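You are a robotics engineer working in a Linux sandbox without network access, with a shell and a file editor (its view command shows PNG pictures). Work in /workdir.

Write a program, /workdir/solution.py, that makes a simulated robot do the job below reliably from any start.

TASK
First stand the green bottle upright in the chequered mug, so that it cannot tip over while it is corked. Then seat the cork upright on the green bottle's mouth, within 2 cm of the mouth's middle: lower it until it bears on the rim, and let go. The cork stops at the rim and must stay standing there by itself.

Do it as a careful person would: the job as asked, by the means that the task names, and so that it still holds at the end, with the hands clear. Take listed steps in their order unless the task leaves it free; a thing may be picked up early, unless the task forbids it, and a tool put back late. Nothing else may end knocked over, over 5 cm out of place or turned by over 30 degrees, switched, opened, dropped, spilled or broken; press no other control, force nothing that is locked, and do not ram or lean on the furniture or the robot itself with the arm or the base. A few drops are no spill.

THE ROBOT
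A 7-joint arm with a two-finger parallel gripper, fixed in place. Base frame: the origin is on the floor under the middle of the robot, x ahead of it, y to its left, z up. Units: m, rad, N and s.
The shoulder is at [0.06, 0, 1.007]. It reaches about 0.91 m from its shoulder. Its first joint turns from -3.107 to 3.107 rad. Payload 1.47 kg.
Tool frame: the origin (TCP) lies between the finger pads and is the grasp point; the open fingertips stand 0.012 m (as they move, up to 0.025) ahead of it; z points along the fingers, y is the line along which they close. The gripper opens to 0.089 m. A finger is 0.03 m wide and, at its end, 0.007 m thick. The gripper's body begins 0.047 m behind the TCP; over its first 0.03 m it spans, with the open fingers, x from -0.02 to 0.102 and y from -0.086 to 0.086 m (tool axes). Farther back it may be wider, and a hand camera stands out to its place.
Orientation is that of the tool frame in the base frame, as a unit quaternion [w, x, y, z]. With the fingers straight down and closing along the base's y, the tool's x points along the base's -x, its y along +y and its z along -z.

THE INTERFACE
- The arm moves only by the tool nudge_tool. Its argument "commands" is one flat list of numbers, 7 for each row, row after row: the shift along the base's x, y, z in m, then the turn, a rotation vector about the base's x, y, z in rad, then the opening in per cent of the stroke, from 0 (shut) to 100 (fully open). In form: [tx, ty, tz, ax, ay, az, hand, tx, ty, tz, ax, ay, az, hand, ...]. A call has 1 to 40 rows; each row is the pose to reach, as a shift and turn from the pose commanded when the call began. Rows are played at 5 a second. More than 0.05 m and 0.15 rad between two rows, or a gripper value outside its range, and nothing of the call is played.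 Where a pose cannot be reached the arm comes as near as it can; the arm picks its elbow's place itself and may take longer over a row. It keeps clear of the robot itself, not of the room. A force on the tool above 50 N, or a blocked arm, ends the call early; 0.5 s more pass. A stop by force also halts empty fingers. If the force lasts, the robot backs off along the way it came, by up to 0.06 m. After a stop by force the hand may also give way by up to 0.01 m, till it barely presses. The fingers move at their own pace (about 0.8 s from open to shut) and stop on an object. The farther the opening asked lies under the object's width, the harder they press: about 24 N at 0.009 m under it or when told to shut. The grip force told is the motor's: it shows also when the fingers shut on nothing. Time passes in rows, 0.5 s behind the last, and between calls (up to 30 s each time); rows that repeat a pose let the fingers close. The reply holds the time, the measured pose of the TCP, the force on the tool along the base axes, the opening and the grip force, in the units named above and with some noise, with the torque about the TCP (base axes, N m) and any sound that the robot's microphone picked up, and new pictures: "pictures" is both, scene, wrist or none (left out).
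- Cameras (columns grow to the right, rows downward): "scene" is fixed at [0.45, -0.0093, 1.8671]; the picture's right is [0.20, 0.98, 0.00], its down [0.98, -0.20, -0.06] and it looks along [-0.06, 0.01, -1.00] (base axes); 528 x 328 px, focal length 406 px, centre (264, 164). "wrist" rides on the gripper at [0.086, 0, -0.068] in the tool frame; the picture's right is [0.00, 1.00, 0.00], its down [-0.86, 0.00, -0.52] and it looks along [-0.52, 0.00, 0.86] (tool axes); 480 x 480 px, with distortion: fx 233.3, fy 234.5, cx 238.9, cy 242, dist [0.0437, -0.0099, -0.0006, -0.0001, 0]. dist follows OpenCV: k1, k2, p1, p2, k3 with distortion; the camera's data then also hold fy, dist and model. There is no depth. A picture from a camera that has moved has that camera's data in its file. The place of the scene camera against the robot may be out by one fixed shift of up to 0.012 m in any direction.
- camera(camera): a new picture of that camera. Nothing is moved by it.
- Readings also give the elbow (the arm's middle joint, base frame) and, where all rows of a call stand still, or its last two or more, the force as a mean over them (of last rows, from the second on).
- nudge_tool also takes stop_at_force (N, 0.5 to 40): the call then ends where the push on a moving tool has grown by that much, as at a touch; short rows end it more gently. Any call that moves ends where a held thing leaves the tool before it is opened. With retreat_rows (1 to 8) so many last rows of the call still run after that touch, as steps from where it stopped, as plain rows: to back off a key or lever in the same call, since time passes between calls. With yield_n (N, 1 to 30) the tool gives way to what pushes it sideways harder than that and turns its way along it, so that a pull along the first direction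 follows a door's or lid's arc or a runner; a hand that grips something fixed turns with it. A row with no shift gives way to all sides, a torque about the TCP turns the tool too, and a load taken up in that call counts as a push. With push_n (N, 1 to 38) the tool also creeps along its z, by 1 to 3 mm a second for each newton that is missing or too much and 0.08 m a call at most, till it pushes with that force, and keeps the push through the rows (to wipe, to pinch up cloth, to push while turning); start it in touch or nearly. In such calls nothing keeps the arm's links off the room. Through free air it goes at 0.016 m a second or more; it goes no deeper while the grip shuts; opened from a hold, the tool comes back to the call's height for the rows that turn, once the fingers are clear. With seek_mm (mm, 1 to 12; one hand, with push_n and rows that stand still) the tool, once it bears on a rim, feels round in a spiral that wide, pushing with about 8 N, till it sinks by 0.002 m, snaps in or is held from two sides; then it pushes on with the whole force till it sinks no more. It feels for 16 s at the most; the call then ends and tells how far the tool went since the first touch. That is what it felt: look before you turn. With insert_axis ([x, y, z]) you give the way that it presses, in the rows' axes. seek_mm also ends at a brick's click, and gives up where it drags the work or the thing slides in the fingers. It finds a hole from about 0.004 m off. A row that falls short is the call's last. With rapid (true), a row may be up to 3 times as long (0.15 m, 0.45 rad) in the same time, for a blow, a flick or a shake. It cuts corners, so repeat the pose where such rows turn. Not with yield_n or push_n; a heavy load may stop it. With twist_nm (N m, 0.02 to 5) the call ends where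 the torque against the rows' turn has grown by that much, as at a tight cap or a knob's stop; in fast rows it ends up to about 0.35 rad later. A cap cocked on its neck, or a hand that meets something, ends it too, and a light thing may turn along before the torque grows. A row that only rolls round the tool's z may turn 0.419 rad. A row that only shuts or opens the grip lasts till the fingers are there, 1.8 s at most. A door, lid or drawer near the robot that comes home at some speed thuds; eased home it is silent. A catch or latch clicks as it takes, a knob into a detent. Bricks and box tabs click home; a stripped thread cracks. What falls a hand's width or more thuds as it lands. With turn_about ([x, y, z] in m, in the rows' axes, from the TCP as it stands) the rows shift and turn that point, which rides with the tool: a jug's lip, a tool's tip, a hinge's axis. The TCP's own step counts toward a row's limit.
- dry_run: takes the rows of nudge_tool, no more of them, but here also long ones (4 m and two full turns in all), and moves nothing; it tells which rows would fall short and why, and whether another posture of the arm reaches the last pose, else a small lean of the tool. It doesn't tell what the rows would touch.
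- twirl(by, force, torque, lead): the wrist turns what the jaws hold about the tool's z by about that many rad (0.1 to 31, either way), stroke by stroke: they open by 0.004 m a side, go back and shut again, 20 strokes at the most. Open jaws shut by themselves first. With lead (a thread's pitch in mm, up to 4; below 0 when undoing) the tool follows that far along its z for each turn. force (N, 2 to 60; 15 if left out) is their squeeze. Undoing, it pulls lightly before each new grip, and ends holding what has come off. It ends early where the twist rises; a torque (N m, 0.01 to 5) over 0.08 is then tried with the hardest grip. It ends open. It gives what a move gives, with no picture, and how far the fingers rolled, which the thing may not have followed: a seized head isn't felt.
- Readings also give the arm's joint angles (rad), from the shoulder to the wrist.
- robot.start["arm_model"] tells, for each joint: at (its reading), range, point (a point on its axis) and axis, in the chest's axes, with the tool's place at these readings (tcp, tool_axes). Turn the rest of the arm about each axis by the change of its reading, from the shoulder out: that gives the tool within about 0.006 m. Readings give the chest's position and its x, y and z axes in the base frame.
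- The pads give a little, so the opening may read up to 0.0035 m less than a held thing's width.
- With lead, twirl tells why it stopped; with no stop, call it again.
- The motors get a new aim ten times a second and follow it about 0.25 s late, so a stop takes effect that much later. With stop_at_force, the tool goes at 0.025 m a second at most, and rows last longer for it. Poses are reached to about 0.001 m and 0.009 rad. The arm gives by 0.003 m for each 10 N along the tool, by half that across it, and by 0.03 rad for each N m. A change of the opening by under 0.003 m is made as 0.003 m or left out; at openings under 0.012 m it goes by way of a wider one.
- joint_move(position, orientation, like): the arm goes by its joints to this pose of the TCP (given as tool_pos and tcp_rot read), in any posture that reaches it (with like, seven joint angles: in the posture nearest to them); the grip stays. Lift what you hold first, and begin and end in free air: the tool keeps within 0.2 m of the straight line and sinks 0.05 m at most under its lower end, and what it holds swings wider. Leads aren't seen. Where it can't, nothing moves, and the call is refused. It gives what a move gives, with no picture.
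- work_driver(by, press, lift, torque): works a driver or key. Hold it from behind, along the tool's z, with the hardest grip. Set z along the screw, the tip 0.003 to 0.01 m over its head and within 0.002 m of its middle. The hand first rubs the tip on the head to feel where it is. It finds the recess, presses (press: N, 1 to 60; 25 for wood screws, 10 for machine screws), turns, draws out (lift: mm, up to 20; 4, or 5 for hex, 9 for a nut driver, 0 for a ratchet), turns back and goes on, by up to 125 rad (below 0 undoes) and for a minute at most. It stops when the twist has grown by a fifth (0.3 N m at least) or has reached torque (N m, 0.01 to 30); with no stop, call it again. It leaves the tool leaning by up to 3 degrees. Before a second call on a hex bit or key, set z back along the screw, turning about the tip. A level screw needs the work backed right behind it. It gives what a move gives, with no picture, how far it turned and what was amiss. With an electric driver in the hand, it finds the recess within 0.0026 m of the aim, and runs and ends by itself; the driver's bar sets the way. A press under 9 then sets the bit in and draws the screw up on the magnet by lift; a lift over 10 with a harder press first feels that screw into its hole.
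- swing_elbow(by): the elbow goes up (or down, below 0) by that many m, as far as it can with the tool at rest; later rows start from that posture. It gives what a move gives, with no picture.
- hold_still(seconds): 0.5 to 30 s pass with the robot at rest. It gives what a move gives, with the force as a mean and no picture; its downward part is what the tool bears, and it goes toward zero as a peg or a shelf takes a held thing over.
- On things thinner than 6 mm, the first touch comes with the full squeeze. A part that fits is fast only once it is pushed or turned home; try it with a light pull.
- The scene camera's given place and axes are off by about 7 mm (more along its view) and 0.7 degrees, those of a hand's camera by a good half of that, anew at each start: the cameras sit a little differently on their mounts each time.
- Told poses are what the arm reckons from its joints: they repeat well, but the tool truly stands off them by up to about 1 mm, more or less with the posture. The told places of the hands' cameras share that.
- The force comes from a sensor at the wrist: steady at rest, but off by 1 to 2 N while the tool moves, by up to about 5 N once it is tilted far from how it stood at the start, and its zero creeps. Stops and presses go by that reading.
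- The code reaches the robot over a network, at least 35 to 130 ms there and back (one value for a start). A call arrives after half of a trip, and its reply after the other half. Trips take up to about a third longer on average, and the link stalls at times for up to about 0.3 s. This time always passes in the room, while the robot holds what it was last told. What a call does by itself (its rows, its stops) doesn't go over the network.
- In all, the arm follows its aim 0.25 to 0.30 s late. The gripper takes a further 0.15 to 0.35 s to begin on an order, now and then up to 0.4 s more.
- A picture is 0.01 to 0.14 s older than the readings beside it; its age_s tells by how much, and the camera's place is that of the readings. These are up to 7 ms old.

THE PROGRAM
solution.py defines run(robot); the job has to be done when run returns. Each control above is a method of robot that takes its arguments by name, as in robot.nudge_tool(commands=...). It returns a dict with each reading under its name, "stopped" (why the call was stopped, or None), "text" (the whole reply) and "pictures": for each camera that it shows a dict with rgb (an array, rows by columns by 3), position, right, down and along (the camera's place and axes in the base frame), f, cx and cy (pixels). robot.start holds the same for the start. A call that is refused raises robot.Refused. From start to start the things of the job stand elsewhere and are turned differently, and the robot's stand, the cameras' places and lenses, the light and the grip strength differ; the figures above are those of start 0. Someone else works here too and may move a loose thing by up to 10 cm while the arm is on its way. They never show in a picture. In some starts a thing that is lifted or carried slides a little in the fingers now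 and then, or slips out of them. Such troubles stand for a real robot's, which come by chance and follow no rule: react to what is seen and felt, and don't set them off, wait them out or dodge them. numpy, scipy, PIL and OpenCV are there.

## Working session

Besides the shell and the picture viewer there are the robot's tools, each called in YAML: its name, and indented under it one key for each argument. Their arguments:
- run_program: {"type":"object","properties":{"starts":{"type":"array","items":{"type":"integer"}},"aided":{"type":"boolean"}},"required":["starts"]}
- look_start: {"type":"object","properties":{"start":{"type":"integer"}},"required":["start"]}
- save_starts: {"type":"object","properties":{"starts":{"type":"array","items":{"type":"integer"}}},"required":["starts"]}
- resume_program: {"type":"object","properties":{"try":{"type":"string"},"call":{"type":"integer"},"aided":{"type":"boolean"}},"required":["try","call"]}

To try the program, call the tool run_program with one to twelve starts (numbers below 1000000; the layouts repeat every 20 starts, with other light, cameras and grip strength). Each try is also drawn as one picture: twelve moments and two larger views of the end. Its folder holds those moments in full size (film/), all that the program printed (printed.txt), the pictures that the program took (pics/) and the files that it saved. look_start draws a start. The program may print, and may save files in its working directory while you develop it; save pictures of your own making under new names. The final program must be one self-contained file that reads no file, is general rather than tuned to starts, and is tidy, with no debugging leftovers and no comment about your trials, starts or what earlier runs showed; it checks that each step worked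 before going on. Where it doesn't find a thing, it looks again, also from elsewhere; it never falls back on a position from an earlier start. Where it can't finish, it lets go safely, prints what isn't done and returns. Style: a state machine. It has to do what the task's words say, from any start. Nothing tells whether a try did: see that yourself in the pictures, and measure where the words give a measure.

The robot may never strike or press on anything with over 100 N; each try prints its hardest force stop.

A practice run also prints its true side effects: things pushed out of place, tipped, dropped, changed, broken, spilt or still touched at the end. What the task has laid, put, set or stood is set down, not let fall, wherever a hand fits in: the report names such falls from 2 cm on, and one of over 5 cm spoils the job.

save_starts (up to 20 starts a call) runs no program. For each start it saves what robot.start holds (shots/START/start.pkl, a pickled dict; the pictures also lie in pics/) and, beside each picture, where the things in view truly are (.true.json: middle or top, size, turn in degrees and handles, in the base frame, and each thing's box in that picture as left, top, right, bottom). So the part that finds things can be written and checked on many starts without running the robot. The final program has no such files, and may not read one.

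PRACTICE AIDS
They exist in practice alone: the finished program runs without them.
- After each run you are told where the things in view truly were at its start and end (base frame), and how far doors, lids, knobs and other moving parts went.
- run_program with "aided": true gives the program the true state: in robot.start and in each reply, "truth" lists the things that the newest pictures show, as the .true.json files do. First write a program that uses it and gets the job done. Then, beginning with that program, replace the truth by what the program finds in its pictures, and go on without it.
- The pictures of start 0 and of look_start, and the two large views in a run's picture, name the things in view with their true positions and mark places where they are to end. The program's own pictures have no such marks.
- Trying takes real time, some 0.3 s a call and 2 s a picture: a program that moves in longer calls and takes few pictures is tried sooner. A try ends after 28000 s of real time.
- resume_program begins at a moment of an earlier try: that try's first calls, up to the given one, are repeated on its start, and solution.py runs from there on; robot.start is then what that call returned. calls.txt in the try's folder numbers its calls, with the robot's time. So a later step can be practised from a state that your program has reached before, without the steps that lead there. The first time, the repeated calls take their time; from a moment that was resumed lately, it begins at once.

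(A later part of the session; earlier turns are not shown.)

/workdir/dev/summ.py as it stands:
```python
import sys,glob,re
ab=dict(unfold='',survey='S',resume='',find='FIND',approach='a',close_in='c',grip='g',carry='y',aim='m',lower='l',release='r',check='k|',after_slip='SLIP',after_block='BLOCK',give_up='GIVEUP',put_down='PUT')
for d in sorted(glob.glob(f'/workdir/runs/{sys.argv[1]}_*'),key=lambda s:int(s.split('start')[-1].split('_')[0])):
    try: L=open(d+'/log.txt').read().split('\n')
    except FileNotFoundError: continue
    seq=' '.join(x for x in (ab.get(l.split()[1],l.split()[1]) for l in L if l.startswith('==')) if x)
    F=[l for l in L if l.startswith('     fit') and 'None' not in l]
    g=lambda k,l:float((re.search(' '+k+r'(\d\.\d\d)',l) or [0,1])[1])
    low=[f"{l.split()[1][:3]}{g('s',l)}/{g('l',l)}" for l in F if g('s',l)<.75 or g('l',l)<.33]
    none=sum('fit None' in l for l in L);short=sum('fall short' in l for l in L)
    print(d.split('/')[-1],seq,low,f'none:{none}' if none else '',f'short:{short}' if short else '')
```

```bash
cd /workdir/dev; python3 summ.py 016; cut -c1-170 ../runs/016_start156/log.txt | sed -n '60,400p' | grep -v "dry" | head -330
```

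```text
016_start148 S a c g y m l r k| a c g DROP SLIP FIND a c g DROP SLIP FIND a c g y m l r a c g y m l r k| ['cor0.73/1.0', 'cor0.68/1.0']  
016_start153 S a c g y m l r k| a c g DROP SLIP FIND a c g DROP SLIP FIND a c g y m l r k| ['cor0.63/1.0']  
016_start156 S a c g l r a c g y m l r k| a c g DROP SLIP FIND a c g DROP SLIP FIND a c g y m l SLIP FIND a c g y m l r a c g y FIND FIND y m l r k| FIND a c g y m l r k| ['cor0.68/1.0', 'cor0.59/1.0', 'cor0.72/1.0', 'cor0.68/1.0', 'cor0.71/1.0'] none:2 
016_start181 S a c g y m l r k| a c g DROP SLIP FIND a c g DROP SLIP FIND a c g y m l r k| ['cor0.73/1.0', 'cor0.69/1.0']  
016_start184 S a c g y m l r k| a c g DROP SLIP FIND a c g DROP SLIP FIND a c g y m l r k| ['cor0.65/1.0', 'bot0.89/0.3']  short:1
016_start186 S a c g y m l r k| a a a c g DROP SLIP FIND a c g DROP SLIP FIND a c g y m l r k| ['cor0.62/1.0', 'cor0.68/1.0', 'cor0.62/1.0']  
016_start187 S a c g y m l r k| a c g DROP SLIP FIND a c g DROP SLIP FIND a FIND a c g y m l r a c a a c a a c g y m l r k| ['cor0.72/1.0', 'cor0.65/1.0', 'cor0.7/1.0', 'cor0.64/1.0', 'cor0.69/1.0', 'cor0.73/0.3', 'cor0.67/1.0', 'cor0.69/0.28', 'cor0.72/1.0'] none:1 
016_start190 S a c g y m l r k| a c g DROP SLIP FIND a c g DROP SLIP FIND a c g y m l r k| ['cor0.66/1.0', 'cor0.64/1.0']  
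     fit ed mug [0.5814 0.0095 0.75  ] ax[0. 0. 1.] s0.88 l0.64 d [-1.4 -0.8  0. ]
== aim green bottle
  #32 nudge_tool t51.0 [0.5836, 0.0083, 1.0636] w0.0276 F[0.1, 0.0, -2.5] q[ 0.  -0.2 -0.1  2.2  0.5  0.7  2.3]  
  #33 shot 11 b[0.58, 0.007, 0.972]1 m[0.58, 0.01, 0.758] c[0.5, 0.3, 0.765]0
     fit bottle [0.1152 0.0018 0.1677] ax[-0.559 -0.013 -0.829] s0.85 inhand d [ 2.2 -0.1  3.7]
== lower green bottle
  #34 nudge_tool t55.6 [0.5814, 0.007, 0.9744] w0.0276 F[0.3, -0.2, -2.4] q[ 0.1 -0.1 -0.1  2.3  0.7  0.5  2.1]  
  #35 nudge_tool t57.8 [0.5823, 0.0078, 0.9627] w0.0276 F[0.3, 0.1, -1.8] q[ 0.1 -0.1 -0.1  2.3  0.7  0.5  2. ] stopped in row 8: the force on the tool changed by as much
  #36 shot 12 b[0.579, 0.006, 0.871]1 m[0.58, 0.01, 0.758] c[0.5, 0.3, 0.765]0
     fit bottle [0.1163 0.001  0.1676] ax[-0.56  -0.009 -0.829] s0.94 inhand d [ 1.1 -0.8 -0.2]
     fit ed mug [0.5836 0.008  0.75  ] ax[0. 0. 1.] s0.80 l0.58 d [ 2.2 -1.5  0. ]
== release green bottle
  #37 nudge_tool t60.0 [0.5821, 0.0078, 0.9629] w0.0628 F[0.3, -0.2, -0.1] q[ 0.1 -0.1 -0.1  2.3  0.7  0.5  2. ]  
  #38 nudge_tool t61.7 [0.55, -0.0107, 1.0166] w0.0628 F[0.5, 0.0, -0.1] q[ 0.  -0.3 -0.1  2.4  0.5  0.6  2.1]  
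  #39 nudge_tool t63.5 [0.55, -0.0106, 1.0166] w0.0888 F[0.4, -0.1, 0.0] q[ 0.  -0.3 -0.1  2.4  0.5  0.6  2.1]  
== check green bottle
  #40 shot 13 b[0.578, 0.006, 0.87]0 m[0.58, 0.01, 0.758] c[0.5, 0.3, 0.765]0
  #41 nudge_tool t65.9 [0.4231, 0.0057, 1.0995] w0.0888 F[0.0, 0.0, -0.1] q[-0.1 -0.4  0.1  2.   0.   1.5  2.6]  
  #42 shot 14 b[0.578, 0.006, 0.87]0 m[0.58, 0.01, 0.758] c[0.5, 0.3, 0.765]0
     fit bottle [0.5797 0.007  0.758 ] ax[0. 0. 1.] s0.99 l0.80 d [-1.5 -1.7  0. ]
     fit ed mug [0.5829 0.0094 0.75  ] ax[0. 0. 1.] s0.91 l0.49 d [-0.7  1.3  0. ]
== resume cork
== approach cork
  #44 nudge_tool t70.5 [0.4937, 0.2871, 0.8303] w0.0888 F[0.2, -0.1, 0.1] q[0.2 0.2 0.4 2.3 0.3 0.3 2.3]  
  #45 shot 15 b[0.578, 0.006, 0.87]0 m[0.58, 0.01, 0.758] c[0.5, 0.3, 0.765]0
     fit cork [0.5014 0.3013 0.75  ] ax[0. 0. 1.] s0.99 l0.67 d [ 0.3 -0.2  0. ]
== close_in cork
  #46 nudge_tool t73.2 [0.5022, 0.3013, 0.7848] w0.0888 F[0.1, -0.4, 0.1] q[0.3 0.4 0.3 2.3 0.3 0.2 2.3]  
  #47 shot 16 b[0.578, 0.006, 0.87]0 m[0.58, 0.01, 0.758] c[0.5, 0.3, 0.765]0
     fit cork [0.5008 0.3005 0.75  ] ax[0. 0. 1.] s0.96 l0.62 d [-0.6 -0.8  0. ]
== grip cork
  #48 nudge_tool t75.4 [0.5019, 0.3011, 0.7846] w0.0224 F[0.0, -0.1, 0.1] q[0.3 0.4 0.3 2.3 0.3 0.2 2.3]  
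  #49 nudge_tool t76.7 [0.5014, 0.3014, 0.8148] w0.0224 F[0.4, 0.0, -0.2] q[0.3 0.3 0.3 2.3 0.3 0.3 2.4]  
  #50 shot 17 b[0.578, 0.006, 0.87]0 m[0.58, 0.01, 0.758] c[0.501, 0.3, 0.795]0
     fit cork [ 0.012  -0.0001  0.0319] ax[-0.348  0.    -0.937] s0.96 inhand d [-0.6 -0.1 -0.3]
== DROP cork
  #51 nudge_tool t78.5 [0.5018, 0.3016, 0.918] w0.0 F[0.3, 0.2, -0.4] q[0.3 0.1 0.3 2.2 0.3 0.6 2.4] stopped in row 4: the held thing left the tool; the commanded pose is
== after_slip cork
  #52 nudge_tool t81.5 [0.3758, 0.3971, 1.1001] w0.0 F[0.2, -0.1, 0.0] q[ 0.5  0.1  0.5  1.5 -0.1  1.5  2.7]  
  #53 nudge_tool t83.6 [0.3758, 0.3969, 1.1001] w0.0888 F[0.2, -0.1, -0.2] q[ 0.5  0.1  0.5  1.5 -0.1  1.5  2.7]  
== resume cork
== find cork
  #55 nudge_tool t84.6 [0.3759, 0.3969, 1.1001] w0.0888 F[0.2, -0.1, 0.0] q[ 0.5  0.1  0.5  1.5 -0.1  1.5  2.7]  
  #56 shot 18 b[0.578, 0.006, 0.87]0 m[0.58, 0.01, 0.758] c[0.516, 0.294, 0.765]0
  #58 nudge_tool t86.8 [0.3696, 0.2114, 1.1004] w0.0888 F[0.1, -0.1, 0.1] q[ 0.3 -0.4  0.3  2.   0.1  1.5  2.6]  
  #59 shot 19 b[0.578, 0.006, 0.87]0 m[0.58, 0.01, 0.758] c[0.516, 0.294, 0.765]0
  #61 nudge_tool t89.1 [0.5452, 0.1488, 1.0991] w0.0888 F[0.0, 0.0, -0.1] q[ 0.1  0.1  0.2  1.5 -0.   1.5  2.7]  
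  #62 shot 20 b[0.578, 0.006, 0.87]0 m[0.58, 0.01, 0.758] c[0.516, 0.294, 0.765]0
     search cork 0.25 True 3 8 4.2s
     fit cork [0.5172 0.2963 0.75  ] ax[0. 0. 1.] s0.96 l0.51 d [ -62.5  289.3 -233. ]
     fit cork [0.5169 0.2961 0.78  ] ax[ 0.  0. -1.] s0.92 d [-0.3 -0.2  0. ]
== resume cork
== approach cork
  #64 nudge_tool t97.5 [0.5094, 0.2827, 0.8304] w0.0888 F[0.2, -0.2, 0.0] q[0.3 0.3 0.3 2.3 0.3 0.4 2.3]  
  #65 shot 21 b[0.578, 0.006, 0.87]0 m[0.58, 0.01, 0.758] c[0.516, 0.294, 0.765]0
     fit cork [0.5174 0.2947 0.75  ] ax[0. 0. 1.] s1.00 l0.69 d [ 0.2 -1.6  0. ]
     fit cork [0.5157 0.2931 0.78  ] ax[ 0.  0. -1.] s0.68 d [-1.7 -1.6  0. ]
== close_in cork
  #66 nudge_tool t100.6 [0.5171, 0.294, 0.7848] w0.0888 F[0.3, -0.2, 0.1] q[0.3 0.4 0.3 2.2 0.3 0.2 2.3]  
  #67 shot 22 b[0.578, 0.006, 0.87]0 m[0.58, 0.01, 0.758] c[0.516, 0.294, 0.765]0
     fit cork [0.5171 0.2949 0.75  ] ax[0. 0. 1.] s0.98 l0.63 d [-0.3  0.3  0. ]
     fit cork [0.5171 0.2928 0.78  ] ax[ 0.  0. -1.] s0.59 d [-0.  -2.1  0. ]
== grip cork
  #68 nudge_tool t103.2 [0.5172, 0.2939, 0.7849] w0.0224 F[0.2, -0.3, 0.1] q[0.3 0.4 0.3 2.2 0.3 0.2 2.3]  
  #69 nudge_tool t104.6 [0.5178, 0.294, 0.8151] w0.0224 F[0.1, -0.2, 0.1] q[0.3 0.3 0.3 2.2 0.3 0.3 2.3]  
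  #70 shot 23 b[0.578, 0.006, 0.87]0 m[0.58, 0.01, 0.758] c[0.517, 0.293, 0.795]0
     fit cork [ 0.0111 -0.0003  0.0328] ax[-0.351  0.004 -0.936] s1.00 inhand d [-0.  -0.3 -0.3]
== DROP cork
  #71 nudge_tool t110.0 [0.5272, 0.233, 0.8518] w0.022 F[0.0, -0.2, -0.2] q[ 0.4  0.6  0.2  1.6 -0.2  1.3  2.9]  
  #72 nudge_tool t112.2 [0.5272, 0.2329, 0.8519] w0.0596 F[0.0, -0.2, -0.1] q[ 0.4  0.6  0.2  1.6 -0.2  1.3  2.9]  
  #73 hold_still t114.7 [0.5272, 0.2329, 0.8519] w0.0596 F[0.2, -0.2, -0.1] q[ 0.4  0.6  0.2  1.6 -0.2  1.3  2.9]  
== after_slip cork
  #74 nudge_tool t118.1 [0.4095, 0.3373, 1.0999] w0.0596 F[-0.1, -0.2, -0.3] q[ 0.5  0.   0.3  1.6 -0.   1.5  2.7]  
  #75 nudge_tool t119.8 [0.4096, 0.3372, 1.0999] w0.0888 F[0.1, -0.3, -0.2] q[ 0.5  0.   0.3  1.6 -0.   1.5  2.7]  
== resume cork
== find cork
  #77 nudge_tool t120.8 [0.4103, 0.336, 1.1] w0.0888 F[-0.1, -0.1, -0.1] q[ 0.5  0.   0.3  1.6 -0.   1.5  2.7]  
  #78 shot 24 b[0.578, 0.006, 0.87]0 m[0.58, 0.01, 0.758] c[0.52, 0.235, 0.761]94
  #80 nudge_tool t123.3 [0.3759, 0.1538, 1.1002] w0.0888 F[-0.1, 0.0, -0.2] q[ 0.3 -0.4  0.1  2.1  0.1  1.5  2.6]  
  #81 shot 25 b[0.578, 0.006, 0.87]0 m[0.58, 0.01, 0.758] c[0.52, 0.235, 0.761]94
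  #83 nudge_tool t125.5 [0.5414, 0.0663, 1.0997] w0.0888 F[-0.1, -0.2, -0.2] q[ 0.1  0.   0.   1.6 -0.   1.5  2.7]  
  #84 shot 26 b[0.578, 0.006, 0.87]0 m[0.58, 0.01, 0.758] c[0.52, 0.235, 0.761]94
     search cork 0.25 True 3 8 4.0s
     fit cork [0.516  0.2226 0.7618] ax[ 0.369  0.927 -0.067] s0.83 l0.39 d [ -63.7  215.6 -221.2]
     fit cork [0.5268 0.2509 0.7618] ax[-0.333 -0.941 -0.067] s0.78 d [-0.3  0.4  0. ]
== resume cork
== approach cork
  #86 nudge_tool t134.2 [0.5319, 0.2641, 0.8256] w0.0888 F[-0.3, -0.3, -0.4] q[ 0.5  0.6  0.2  1.6 -0.3  1.3  2.7]  
  #87 shot 27 b[0.578, 0.006, 0.87]0 m[0.58, 0.01, 0.758] c[0.52, 0.235, 0.761]94
     fit cork [0.5157 0.2217 0.7618] ax[ 0.358  0.931 -0.067] s0.98 l0.65 d [-0.3 -1.   0. ]
     fit cork [0.5262 0.249  0.7618] ax[-0.354 -0.933 -0.067] s0.95 d [-0.3 -0.6  0. ]
== close_in cork
  #88 nudge_tool t137.4 [0.5265, 0.248, 0.7813] w0.0888 F[0.0, -0.3, -0.3] q[ 0.4  0.6  0.1  1.7 -0.3  1.1  2.7]  
  #89 shot 28 b[0.578, 0.006, 0.87]0 m[0.58, 0.01, 0.758] c[0.52, 0.235, 0.761]94
     fit cork [0.5157 0.2217 0.7618] ax[ 0.344  0.937 -0.067] s0.98 l0.62 d [-0.   0.1  0. ]
     fit cork [0.5272 0.2476 0.7618] ax[-0.485 -0.872 -0.067] s0.72 d [ 1.2 -2.2  0. ]
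== grip cork
  #90 nudge_tool t140.2 [0.5258, 0.2489, 0.7816] w0.0216 F[-0.1, -0.2, 1.8] q[ 0.4  0.6  0.1  1.7 -0.3  1.1  2.7]  
  #91 nudge_tool t141.5 [0.5257, 0.248, 0.8114] w0.0216 F[-0.1, -0.3, -0.5] q[ 0.4  0.6  0.2  1.7 -0.3  1.2  2.7]  
  #92 shot 29 b[0.578, 0.006, 0.87]0 m[0.58, 0.01, 0.758] c[0.52, 0.234, 0.791]94
     fit cork [0.0198 0.0001 0.029 ] ax[-0.971 -0.005 -0.24 ] s0.86 inhand d [-0.7  0.1  0.5]
== carry cork
  #94 nudge_tool t147.6 [0.5271, 0.0777, 1.1015] w0.02 F[0.1, -0.2, -0.1] q[ 0.2 -0.4 -0.2  2.3  0.6  0.8  2.1]  
  #95 nudge_tool t150.5 [0.5603, -0.0046, 1.0499] w0.0196 F[0.5, -0.2, 0.3] q[ 0.6 -0.4 -0.7  2.5  1.9  0.5  0.8]  
  #96 shot 30 b[0.578, 0.006, 0.87]0 m[0.58, 0.01, 0.758] c[0.583, 0.009, 1.034]5
     fit cork [0.0202 0.     0.0363] ax[-0.937 -0.011 -0.35 ] s0.97 inhand d [ 0.3 -0.1  7.3]
     fit bottle [0.5814 0.0075 0.758 ] ax[0. 0. 1.] s0.95 l0.53 d [1.7 0.5 0. ]
== aim cork
  #97 nudge_tool t152.0 [0.557, -0.0057, 1.0292] w0.0196 F[0.4, -0.4, 0.0] q[ 0.6 -0.4 -0.7  2.5  1.8  0.4  0.9]  
  #98 shot 31 b[0.578, 0.006, 0.87]0 m[0.58, 0.01, 0.758] c[0.578, 0.007, 1.011]1
     fit cork [ 0.0199 -0.      0.0366] ax[-0.932 -0.014 -0.361] s0.99 inhand d [-0.2 -0.   0.3]
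     fit bottle [0.5793 0.0064 0.758 ] ax[0. 0. 1.] s0.95 l0.55 d [-2.2 -1.1  0. ]
== lower cork
  #99 nudge_tool t153.8 [0.5566, -0.0056, 1.0169] w0.0 F[0.5, 0.0, 0.1] q[ 0.6 -0.4 -0.7  2.5  1.8  0.5  0.8] stopped in row 7: the held thing left the tool; the commande
== after_slip cork
  #100 nudge_tool t158.4 [0.5284, 0.1568, 1.0996] w0.0 F[0.1, -0.3, -0.2] q[ 0.2  0.1  0.1  1.6 -0.   1.5  2.7]  
  #101 nudge_tool t160.5 [0.5285, 0.1567, 1.0996] w0.0888 F[0.1, -0.4, -0.2] q[ 0.2  0.1  0.1  1.6 -0.   1.5  2.7]  
== resume cork
== find cork
  #103 nudge_tool t161.5 [0.5285, 0.1568, 1.101] w0.0888 F[0.0, -0.4, -0.2] q[ 0.2  0.1  0.1  1.6 -0.   1.5  2.7]  
  #104 shot 32 b[0.578, 0.006, 0.87]0 m[0.58, 0.01, 0.758] c[0.77, 0.1, 0.765]180
  #106 nudge_tool t163.7 [0.4198, 0.0047, 1.0993] w0.0888 F[0.0, -0.1, -0.2] q[ 0.  -0.4 -0.   2.1 -0.   1.5  2.7]  
  #107 shot 33 b[0.578, 0.006, 0.87]0 m[0.58, 0.01, 0.758] c[0.77, 0.1, 0.765]180
  #109 nudge_tool t166.0 [0.5328, -0.1436, 1.0999] w0.0888 F[-0.2, -0.2, -0.4] q[-0.1  0.1 -0.2  1.6  0.   1.5  2.6]  
  #110 shot 34 b[0.578, 0.006, 0.87]0 m[0.58, 0.01, 0.758] c[0.77, 0.1, 0.765]180
     search cork 0.25 True 3 8 4.8s
     fit cork [0.7743 0.1025 0.75  ] ax[0. 0. 1.] s0.98 l0.49 d [ 195.    96.2 -233. ]
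     fit cork [0.7725 0.1018 0.78  ] ax[ 0.  0. -1.] s0.98 d [-1.8 -0.8  0. ]
== resume cork
== approach cork
  #111 nudge_tool t172.7 [0.5249, -0.141, 1.1504] w0.0888 F[-0.1, -0.2, -0.4] q[-0.1  0.1 -0.2  1.4  0.   1.6  2.6]  
  #112 joint_move t179.3 [0.4745, 0.0675, 1.1496] w0.0888 F[0.1, 0.0, -0.2] q[ 0.2 -0.2 -0.   1.7 -0.   1.6 -2.6]  
  #114 nudge_tool t183.3 [0.7477, 0.1101, 0.8302] w0.0888 F[-0.1, -0.1, -0.3] q[ 0.3  0.7 -0.1  1.5 -0.2  0.6 -2.4]  
  #115 shot 35 b[0.578, 0.006, 0.87]0 m[0.58, 0.01, 0.758] c[0.77, 0.1, 0.765]180
     fit cork [0.7712 0.099  0.78  ] ax[ 0.  0. -1.] s1.00 l0.65 d [-1.3 -2.8  0. ]
     fit cork [0.7738 0.0985 0.75  ] ax[0. 0. 1.] s0.68 d [ 2.5 -0.5  0. ]
== close_in cork
  #116 nudge_tool t186.4 [0.7623, 0.1021, 0.7855] w0.0888 F[0.1, 0.0, -0.1] q[ 0.3  0.8 -0.1  1.4 -0.2  0.6 -2.5]  
  #117 shot 36 b[0.578, 0.006, 0.87]0 m[0.58, 0.01, 0.758] c[0.77, 0.1, 0.765]180
     fit cork [0.7712 0.099  0.78  ] ax[ 0.  0. -1.] s1.00 l0.65 d [-0.  0.  0.]
     fit cork [0.7734 0.099  0.75  ] ax[0. 0. 1.] s0.71 d [ 2.2 -0.   0. ]
== grip cork
  #118 nudge_tool t188.9 [0.762, 0.1023, 0.7853] w0.0236 F[0.0, 0.0, 0.2] q[ 0.3  0.8 -0.1  1.4 -0.2  0.6 -2.5]  
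  #119 nudge_tool t190.3 [0.7615, 0.1026, 0.815] w0.0236 F[0.1, 0.0, -0.3] q[ 0.3  0.8 -0.1  1.4 -0.2  0.6 -2.5]  
  #120 shot 37 b[0.578, 0.006, 0.87]0 m[0.58, 0.01, 0.758] c[0.769, 0.1, 0.795]179
     fit cork [-0.0076 -0.0005  0.0083] ax[ 0.344 -0.014  0.939] s0.90 inhand d [-0.2 -0.5  0. ]
== carry cork
  #122 nudge_tool t196.2 [0.6191, 0.1374, 1.0282] w0.0236 F[0.2, -0.1, -0.2] q[ 0.1  0.4 -0.   1.3  0.5  1.6 -1.9]  
  #123 nudge_tool t201.8 [0.5447, 0.1846, 0.8121] w0.0232 F[0.2, -0.2, 0.3] q[ 0.   0.4 -0.   2.3  1.8  1.1 -2.7]  
  #124 shot 38 b[0.578, 0.006, 0.87]0 m[0.58, 0.01, 0.758] c[0.551, 0.199, 0.804]91
     fit cork [-0.0088 -0.0008  0.0036] ax[ 0.344 -0.013  0.939] s0.90 inhand d [-1.3 -0.3 -4.7]
== aim cork
  #125 nudge_tool t203.2 [0.5468, 0.1881, 0.7863] w0.0232 F[0.4, 0.0, 0.3] q[ 0.1  0.5 -0.   2.3  1.9  1.1 -2.8]  
  #126 shot 39 b[0.578, 0.006, 0.87]0 m[0.58, 0.01, 0.758] c[0.553, 0.202, 0.778]91
     fit cork [-0.0081 -0.0007  0.003 ] ax[ 0.341 -0.008  0.94 ] s0.87 inhand d [ 0.7  0.1 -0.6]
== lower cork
  #127 nudge_tool t205.4 [0.5465, 0.1882, 0.7749] w0.0232 F[0.8, 0.3, 1.1] q[ 0.1  0.6 -0.   2.3  1.9  1.1 -2.8] stopped in row 8: the force on the tool changed by as muc
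  #128 shot 40 b[0.578, 0.006, 0.87]0 m[0.58, 0.01, 0.758] c[0.552, 0.202, 0.767]91
     fit cork [-0.0074 -0.0006  0.0025] ax[ 0.331 -0.008  0.944] s0.87 inhand d [ 0.8  0.1 -0.5]
== release cork
  #129 nudge_tool t207.2 [0.5465, 0.1882, 0.7749] w0.0588 F[0.3, 0.1, 0.6] q[ 0.1  0.6 -0.   2.3  1.9  1.1 -2.8]  
  #130 nudge_tool t208.9 [0.5218, 0.1324, 0.7977] w0.0584 F[-0.5, 0.9, 0.2] q[-0.   0.4 -0.1  2.4  1.7  1.2 -2.8]  
  #131 nudge_tool t210.7 [0.522, 0.1332, 0.7978] w0.088 F[-0.2, 2.5, 0.6] q[-0.   0.4 -0.1  2.4  1.7  1.2 -2.8]  
== approach cork
  #132 nudge_tool t213.9 [0.5223, 0.1328, 1.1502] w0.0884 F[0.2, 0.1, 0.1] q[-0.  -0.3 -0.1  2.2  1.3  1.2 -1.8]  
  #133 joint_move t219.3 [0.4421, 0.1737, 1.1502] w0.0884 F[-0.3, 0.0, -0.1] q[ 0.2 -0.2  0.2  1.7  0.   1.6  2.4]  
  #135 nudge_tool t222.8 [0.564, 0.2292, 0.8255] w0.0884 F[-0.3, -0.1, -0.2] q[ 0.4  0.7  0.2  1.5 -0.3  1.3  2.6]  
  #136 shot 41 b[0.579, -0.005, 0.87]0 m[0.582, -0.001, 0.758] c[0.552, 0.2, 0.763]94
     fit cork [0.5469 0.1869 0.7618] ax[ 0.386  0.92  -0.067] s0.96 l0.64 d [ 1.  -1.4  0. ]
     fit cork [0.5583 0.215  0.7618] ax[-0.35  -0.934 -0.067] s0.94 d [-0.2  0.5  0. ]
== close_in cork
  #137 nudge_tool t226.1 [0.5573, 0.2126, 0.7808] w0.0884 F[-0.1, 0.2, -0.1] q[ 0.4  0.7  0.2  1.6 -0.3  1.2  2.7]  
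  #138 shot 42 b[0.579, -0.005, 0.87]0 m[0.582, -0.001, 0.758] c[0.552, 0.2, 0.763]94
     fit cork [0.5472 0.1872 0.7618] ax[ 0.373  0.925 -0.067] s0.96 l0.63 d [0.2 0.3 0. ]
     fit cork [0.5595 0.2128 0.7618] ax[-0.512 -0.856 -0.067] s0.78 d [ 1.1 -2.1  0. ]
== grip cork
  #139 nudge_tool t228.7 [0.5577, 0.2137, 0.7808] w0.0224 F[0.0, 0.0, -0.2] q[ 0.4  0.7  0.2  1.6 -0.3  1.2  2.7]  
  #140 nudge_tool t230.1 [0.5574, 0.2135, 0.8109] w0.0224 F[-0.1, 0.1, -0.5] q[ 0.4  0.6  0.2  1.6 -0.3  1.2  2.6]  
  #141 shot 43 b[0.579, -0.005, 0.87]0 m[0.582, -0.001, 0.758] c[0.551, 0.199, 0.794]93
     fit cork [0.0211 0.0001 0.0268] ax[-0.963 -0.013 -0.268] s0.88 inhand d [ 0.8  0.1 -0.9]
== carry cork
  #143 nudge_tool t236.0 [0.5361, 0.0641, 1.0999] w0.022 F[0.2, 0.3, -0.1] q[ 0.2 -0.4 -0.2  2.2  0.6  0.8  2.1]  
  #144 nudge_tool t239.0 [0.5622, -0.0039, 1.05] w0.0216 F[0.5, 0.1, 0.2] q[ 0.5 -0.4 -0.6  2.5  1.9  0.5  0.8]  
  #145 shot 44 b[0.579, -0.005, 0.87]0 m[0.582, -0.001, 0.758] c[0.578, 0.005, 1.03]2
     fit cork [ 0.0256 -0.0002  0.03  ] ax[-0.946 -0.005 -0.325] s0.97 inhand d [ 4.5 -0.3  3.1]
     fit None green bottle
== resume cork
== find cork
  #147 nudge_tool t242.5 [0.5295, 0.1599, 1.1503] w0.0216 F[0.2, 0.0, -0.2] q[ 0.2 -0.3  0.   2.   0.4  1.   2.3]  
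  #148 shot 45 b[0.579, -0.005, 0.87]0 m[0.582, -0.001, 0.758] c[0.53, 0.161, 1.123]38
     fit cork [ 0.0268 -0.0001  0.0282] ax[-0.951 -0.    -0.309] s0.99 inhand d [ 1.2  0.1 -1.8]
  #150 nudge_tool t244.8 [0.4232, 0.0073, 1.1501] w0.0212 F[0.1, 0.2, -0.2] q[-0.  -0.8 -0.1  2.4  0.3  1.1  2.4]  
  #151 shot 46 b[0.579, -0.005, 0.87]0 m[0.582, -0.001, 0.758] c[0.422, 0.007, 1.12]37
     fit cork [ 0.0308 -0.0004  0.0302] ax[-0.943  0.002 -0.332] s0.90 inhand d [ 3.9 -0.2  2. ]
  #153 nudge_tool t247.1 [0.5357, -0.1409, 1.1501] w0.0208 F[0.0, 0.2, -0.2] q[-0.1 -0.3 -0.3  2.1  0.3  0.9  2.4]  
  #154 shot 47 b[0.579, -0.005, 0.87]0 m[0.582, -0.001, 0.758] c[0.534, -0.141, 1.118]36
     fit cork [ 0.0345 -0.0003  0.0287] ax[-0.957  0.005 -0.291] s0.94 inhand d [ 3.7  0.  -1.4]
     search chequered mug 0.25 False 3 7 0.5s
     fit ed mug [ 0.5864 -0.003   0.75  ] ax[0. 0. 1.] s0.86 l0.57 d [ 3.6 -1.3  0. ]
== resume cork
== find cork
  #156 nudge_tool t250.8 [0.531, 0.1577, 1.1499] w0.0208 F[0.0, 0.4, -0.2] q[ 0.2 -0.3 -0.   2.   0.4  0.9  2.3]  
  #157 shot 48 b[0.579, -0.005, 0.87]0 m[0.582, -0.001, 0.758] c[0.529, 0.156, 1.116]36
     fit cork [ 0.0334 -0.0005  0.032 ] ax[-0.93   0.014 -0.368] s0.93 inhand d [-1.1 -0.2  3.3]
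  #159 nudge_tool t253.1 [0.4235, 0.0052, 1.1497] w0.0208 F[0.2, -0.1, 0.0] q[-0.  -0.8 -0.1  2.4  0.3  1.1  2.4]  
  #160 shot 49 b[0.579, -0.005, 0.87]0 m[0.582, -0.001, 0.758] c[0.421, 0.004, 1.116]37
     fit cork [ 0.0319 -0.0004  0.0338] ax[-0.903  0.007 -0.429] s0.99 inhand d [-1.5  0.1  1.8]
  #162 nudge_tool t255.4 [0.5358, -0.1429, 1.1498] w0.0208 F[0.2, 0.3, 0.1] q[-0.1 -0.3 -0.3  2.   0.3  0.9  2.4]  
  #163 shot 50 b[0.579, -0.005, 0.87]0 m[0.582, -0.001, 0.758] c[0.533, -0.143, 1.117]36
     fit cork [ 0.0321 -0.0003  0.0335] ax[-0.902  0.011 -0.432] s0.99 inhand d [ 0.2  0.1 -0.2]
     fit bottle [ 0.5809 -0.0048  0.758 ] ax[0. 0. 1.] s0.98 l0.81 d [-5.5 -1.8  0. ]
== resume cork
== carry cork
  #165 nudge_tool t258.1 [0.5665, -0.0108, 1.0667] w0.0204 F[0.5, 0.4, 0.0] q[ 0.6 -0.5 -0.7  2.5  1.4  0.3  1.3]  
  #166 shot 51 b[0.579, -0.005, 0.87]0 m[0.582, -0.001, 0.758] c[0.579, -0.005, 1.033]6
     fit cork [ 0.0364 -0.0007  0.0343] ax[-0.916  0.011 -0.401] s1.00 inhand d [ 4.2 -0.4  0.8]
     fit bottle [ 0.5829 -0.0043  0.758 ] ax[0. 0. 1.] s1.00 l0.73 d [2.  0.5 0. ]
== aim cork
  #167 nudge_tool t259.6 [0.5681, -0.0122, 1.0458] w0.0204 F[0.3, 0.1, 0.2] q[ 0.7 -0.4 -0.8  2.4  1.6  0.3  1.1]  
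  #168 shot 52 b[0.579, -0.005, 0.87]0 m[0.582, -0.001, 0.758] c[0.581, -0.005, 1.012]4
     fit cork [ 0.0367 -0.0006  0.0339] ax[-0.917  0.025 -0.398] s0.98 inhand d [ 0.4  0.1 -0.5]
     fit bottle [ 0.5832 -0.004   0.758 ] ax[0. 0. 1.] s0.96 l0.54 d [0.3 0.3 0. ]
== lower cork
  #169 nudge_tool t262.1 [0.5688, -0.0114, 1.0325] w0.0204 F[0.3, 0.3, 0.4] q[ 0.7 -0.4 -0.8  2.5  1.7  0.3  1. ] stopped in row 9: the force on the tool changed by as mu
  #170 shot 53 b[0.579, -0.005, 0.87]0 m[0.582, -0.001, 0.758] c[0.582, -0.004, 0.999]4
     fit cork [ 0.0367 -0.0006  0.0339] ax[-0.917  0.014 -0.399] s0.92 inhand d [0.  0.1 0.1]
     fit bottle [ 0.5834 -0.0041  0.758 ] ax[0. 0. 1.] s1.00 l0.61 d [ 0.2 -0.1  0. ]
== release cork
  #171 nudge_tool t264.0 [0.5678, -0.0112, 1.0325] w0.0552 F[0.5, 0.1, 0.1] q[ 0.7 -0.4 -0.8  2.5  1.7  0.3  1. ]  
  #172 nudge_tool t265.7 [0.5152, -0.0391, 1.0581] w0.0552 F[0.4, 0.2, 0.1] q[ 0.5 -0.6 -0.6  2.6  1.3  0.3  1.3]  
  #173 nudge_tool t267.5 [0.5152, -0.0391, 1.0581] w0.0888 F[0.4, 0.1, -0.1] q[ 0.5 -0.6 -0.6  2.6  1.3  0.3  1.3]  
== check cork
  #174 shot 54 b[0.579, -0.005, 0.87]0 m[0.582, -0.001, 0.758] c[0.58, -0.005, 0.998]0
  #175 nudge_tool t271.4 [0.4233, -0.003, 1.1] w0.0888 F[0.4, 0.2, -0.2] q[-0.2 -0.4  0.1  2.   0.1  1.5  2.6]  
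  #176 shot 55 b[0.579, -0.005, 0.87]0 m[0.582, -0.001, 0.758] c[0.58, -0.005, 0.998]0
     fit None cork
== find cork
  #178 nudge_tool t273.7 [0.5349, 0.1465, 1.1002] w0.0888 F[-0.1, 0.3, -0.5] q[-0.   0.1  0.4  1.6 -0.   1.5  2.7]  
  #179 shot 56 b[0.579, -0.005, 0.87]0 m[0.582, -0.001, 0.758] c[0.58, -0.005, 0.998]0
  #181 nudge_tool t275.9 [0.4227, -0.0034, 1.1001] w0.0888 F[0.0, 0.4, -0.4] q[-0.2 -0.4  0.1  2.   0.1  1.5  2.6]  
  #182 shot 57 b[0.579, -0.005, 0.87]0 m[0.582, -0.001, 0.758] c[0.58, -0.005, 0.998]0
  #184 nudge_tool t278.2 [0.533, -0.1534, 1.0996] w0.0888 F[-0.2, 0.6, -0.4] q[-0.3  0.1  0.   1.6  0.   1.5  2.7]  
  #185 shot 58 b[0.579, -0.005, 0.87]0 m[0.582, -0.001, 0.758] c[0.58, -0.005, 0.998]0
     search cork 0.25 True 3 8 4.7s
     fit cork [ 0.5813 -0.0034  0.983 ] ax[0. 0. 1.] s0.92 l0.54 d [-2.1  0.6  0. ]
== resume cork
== approach cork
  #187 nudge_tool t285.7 [0.5667, -0.0101, 1.0636] w0.0888 F[0.2, 0.4, -0.1] q[-0.2 -0.1  0.1  2.   0.2  1.   2.5]  
  #188 shot 59 b[0.579, -0.005, 0.87]0 m[0.582, -0.001, 0.758] c[0.58, -0.005, 0.998]0
     fit cork [ 0.5822 -0.0042  0.983 ] ax[0. 0. 1.] s0.93 l0.62 d [ 0.8 -0.8  0. ]
== close_in cork
  #189 nudge_tool t288.9 [0.5822, -0.0046, 1.0176] w0.0888 F[0.1, 0.6, 0.0] q[-0.2 -0.1  0.1  2.1  0.3  0.8  2.4]  
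  #190 shot 60 b[0.579, -0.005, 0.87]0 m[0.582, -0.001, 0.758] c[0.58, -0.005, 0.998]0
     fit cork [ 0.5829 -0.0035  0.983 ] ax[0. 0. 1.] s0.94 l0.65 d [0.8 0.7 0. ]
== grip cork
  #191 nudge_tool t291.6 [0.5821, -0.0046, 1.0179] w0.0224 F[0.2, 0.5, -0.1] q[-0.2 -0.1  0.1  2.1  0.3  0.8  2.4]  
  #192 nudge_tool t293.0 [0.5819, -0.0053, 1.0479] w0.0224 F[0.0, 0.3, -0.5] q[-0.2 -0.1  0.1  2.   0.2  0.9  2.5]  
  #193 shot 61 b[0.579, -0.005, 0.87]0 m[0.582, -0.001, 0.758] c[0.58, -0.006, 1.028]0
     fit cork [ 0.0129 -0.0003  0.0325] ax[-0.365  0.002 -0.931] s1.00 inhand d [ 1.8 -0.3 -0.6]
== carry cork
  #195 nudge_tool t294.1 [0.5837, -0.0033, 1.0577] w0.0224 F[0.0, 0.4, -0.4] q[-0.2 -0.1  0.1  2.   0.3  0.9  2.5]  
  #196 shot 62 b[0.579, -0.005, 0.87]0 m[0.582, -0.001, 0.758] c[0.583, -0.004, 1.038]1
     fit cork [ 0.0128 -0.      0.032 ] ax[-0.36  -0.001 -0.933] s1.00 inhand d [-0.1  0.3 -0.5]
     fit ed mug [ 0.583  -0.0024  0.75  ] ax[0. 0. 1.] s0.84 l0.68 d [-3.4  0.5  0. ]
     fit bottle [ 0.5811 -0.0047  0.758 ] ax[0. 0. 1.] s0.97 l0.74 d [-2.3 -0.6  0. ]
== aim cork
  #197 nudge_tool t295.6 [0.5817, -0.0053, 1.0323] w0.0224 F[-0.1, 0.4, -0.2] q[-0.2 -0.1  0.1  2.1  0.3  0.9  2.4]  
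  #198 shot 63 b[0.579, -0.005, 0.87]0 m[0.582, -0.001, 0.758] c[0.58, -0.006, 1.012]1
     fit cork [ 0.0134 -0.0001  0.032 ] ax[-0.363 -0.002 -0.932] s1.00 inhand d [ 0.6 -0.  -0.1]
     fit ed mug [ 0.5832 -0.0027  0.75  ] ax[0. 0. 1.] s0.80 l0.65 d [ 0.1 -0.2  0. ]
     fit bottle [ 0.5814 -0.0048  0.758 ] ax[0. 0. 1.] s0.98 l0.73 d [ 0.4 -0.1  0. ]
== lower cork
  #199 nudge_tool t298.4 [0.5817, -0.0041, 1.0182] w0.0224 F[0.1, 0.4, 0.2] q[-0.2 -0.1  0.1  2.1  0.3  0.8  2.4] stopped in row 10: the force on the tool changed by as m
  #200 shot 64 b[0.579, -0.005, 0.87]0 m[0.582, -0.001, 0.758] c[0.581, -0.005, 0.998]1
     fit cork [ 0.0135 -0.0003  0.032 ] ax[-0.366 -0.001 -0.931] s1.00 inhand d [ 0.  -0.3  0. ]
     fit ed mug [ 0.5831 -0.0024  0.75  ] ax[0. 0. 1.] s0.81 l0.64 d [-0.   0.3  0. ]
     fit bottle [ 0.5819 -0.0044  0.758 ] ax[0. 0. 1.] s0.98 l0.73 d [0.5 0.3 0. ]
== release cork
  #201 nudge_tool t300.4 [0.5817, -0.004, 1.0182] w0.0572 F[0.1, 0.3, -0.2] q[-0.2 -0.1  0.1  2.1  0.3  0.8  2.4]  
  #202 nudge_tool t302.1 [0.5609, -0.0148, 1.0785] w0.0572 F[0.0, 0.2, -0.4] q[-0.2 -0.2  0.1  2.   0.3  1.   2.4]  
  #203 nudge_tool t304.0 [0.5608, -0.0149, 1.0786] w0.0888 F[0.1, 0.2, -0.3] q[-0.2 -0.2  0.1  2.   0.3  1.   2.4]  
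== check cork
  #204 shot 65 b[0.579, -0.005, 0.87]0 m[0.582, -0.001, 0.758] c[0.581, -0.005, 0.998]0
  #205 nudge_tool t305.8 [0.4221, -0.0028, 1.1] w0.0888 F[0.1, 0.4, -0.6] q[-0.2 -0.4  0.2  2.   0.1  1.5  2.6]  
  #206 shot 66 b[0.579, -0.005, 0.87]0 m[0.582, -0.001, 0.758] c[0.581, -0.005, 0.998]0
     fit cork [ 0.5826 -0.0039  0.983 ] ax[0. 0. 1.] s0.90 l0.61 d [1.7 1.  0. ]
```

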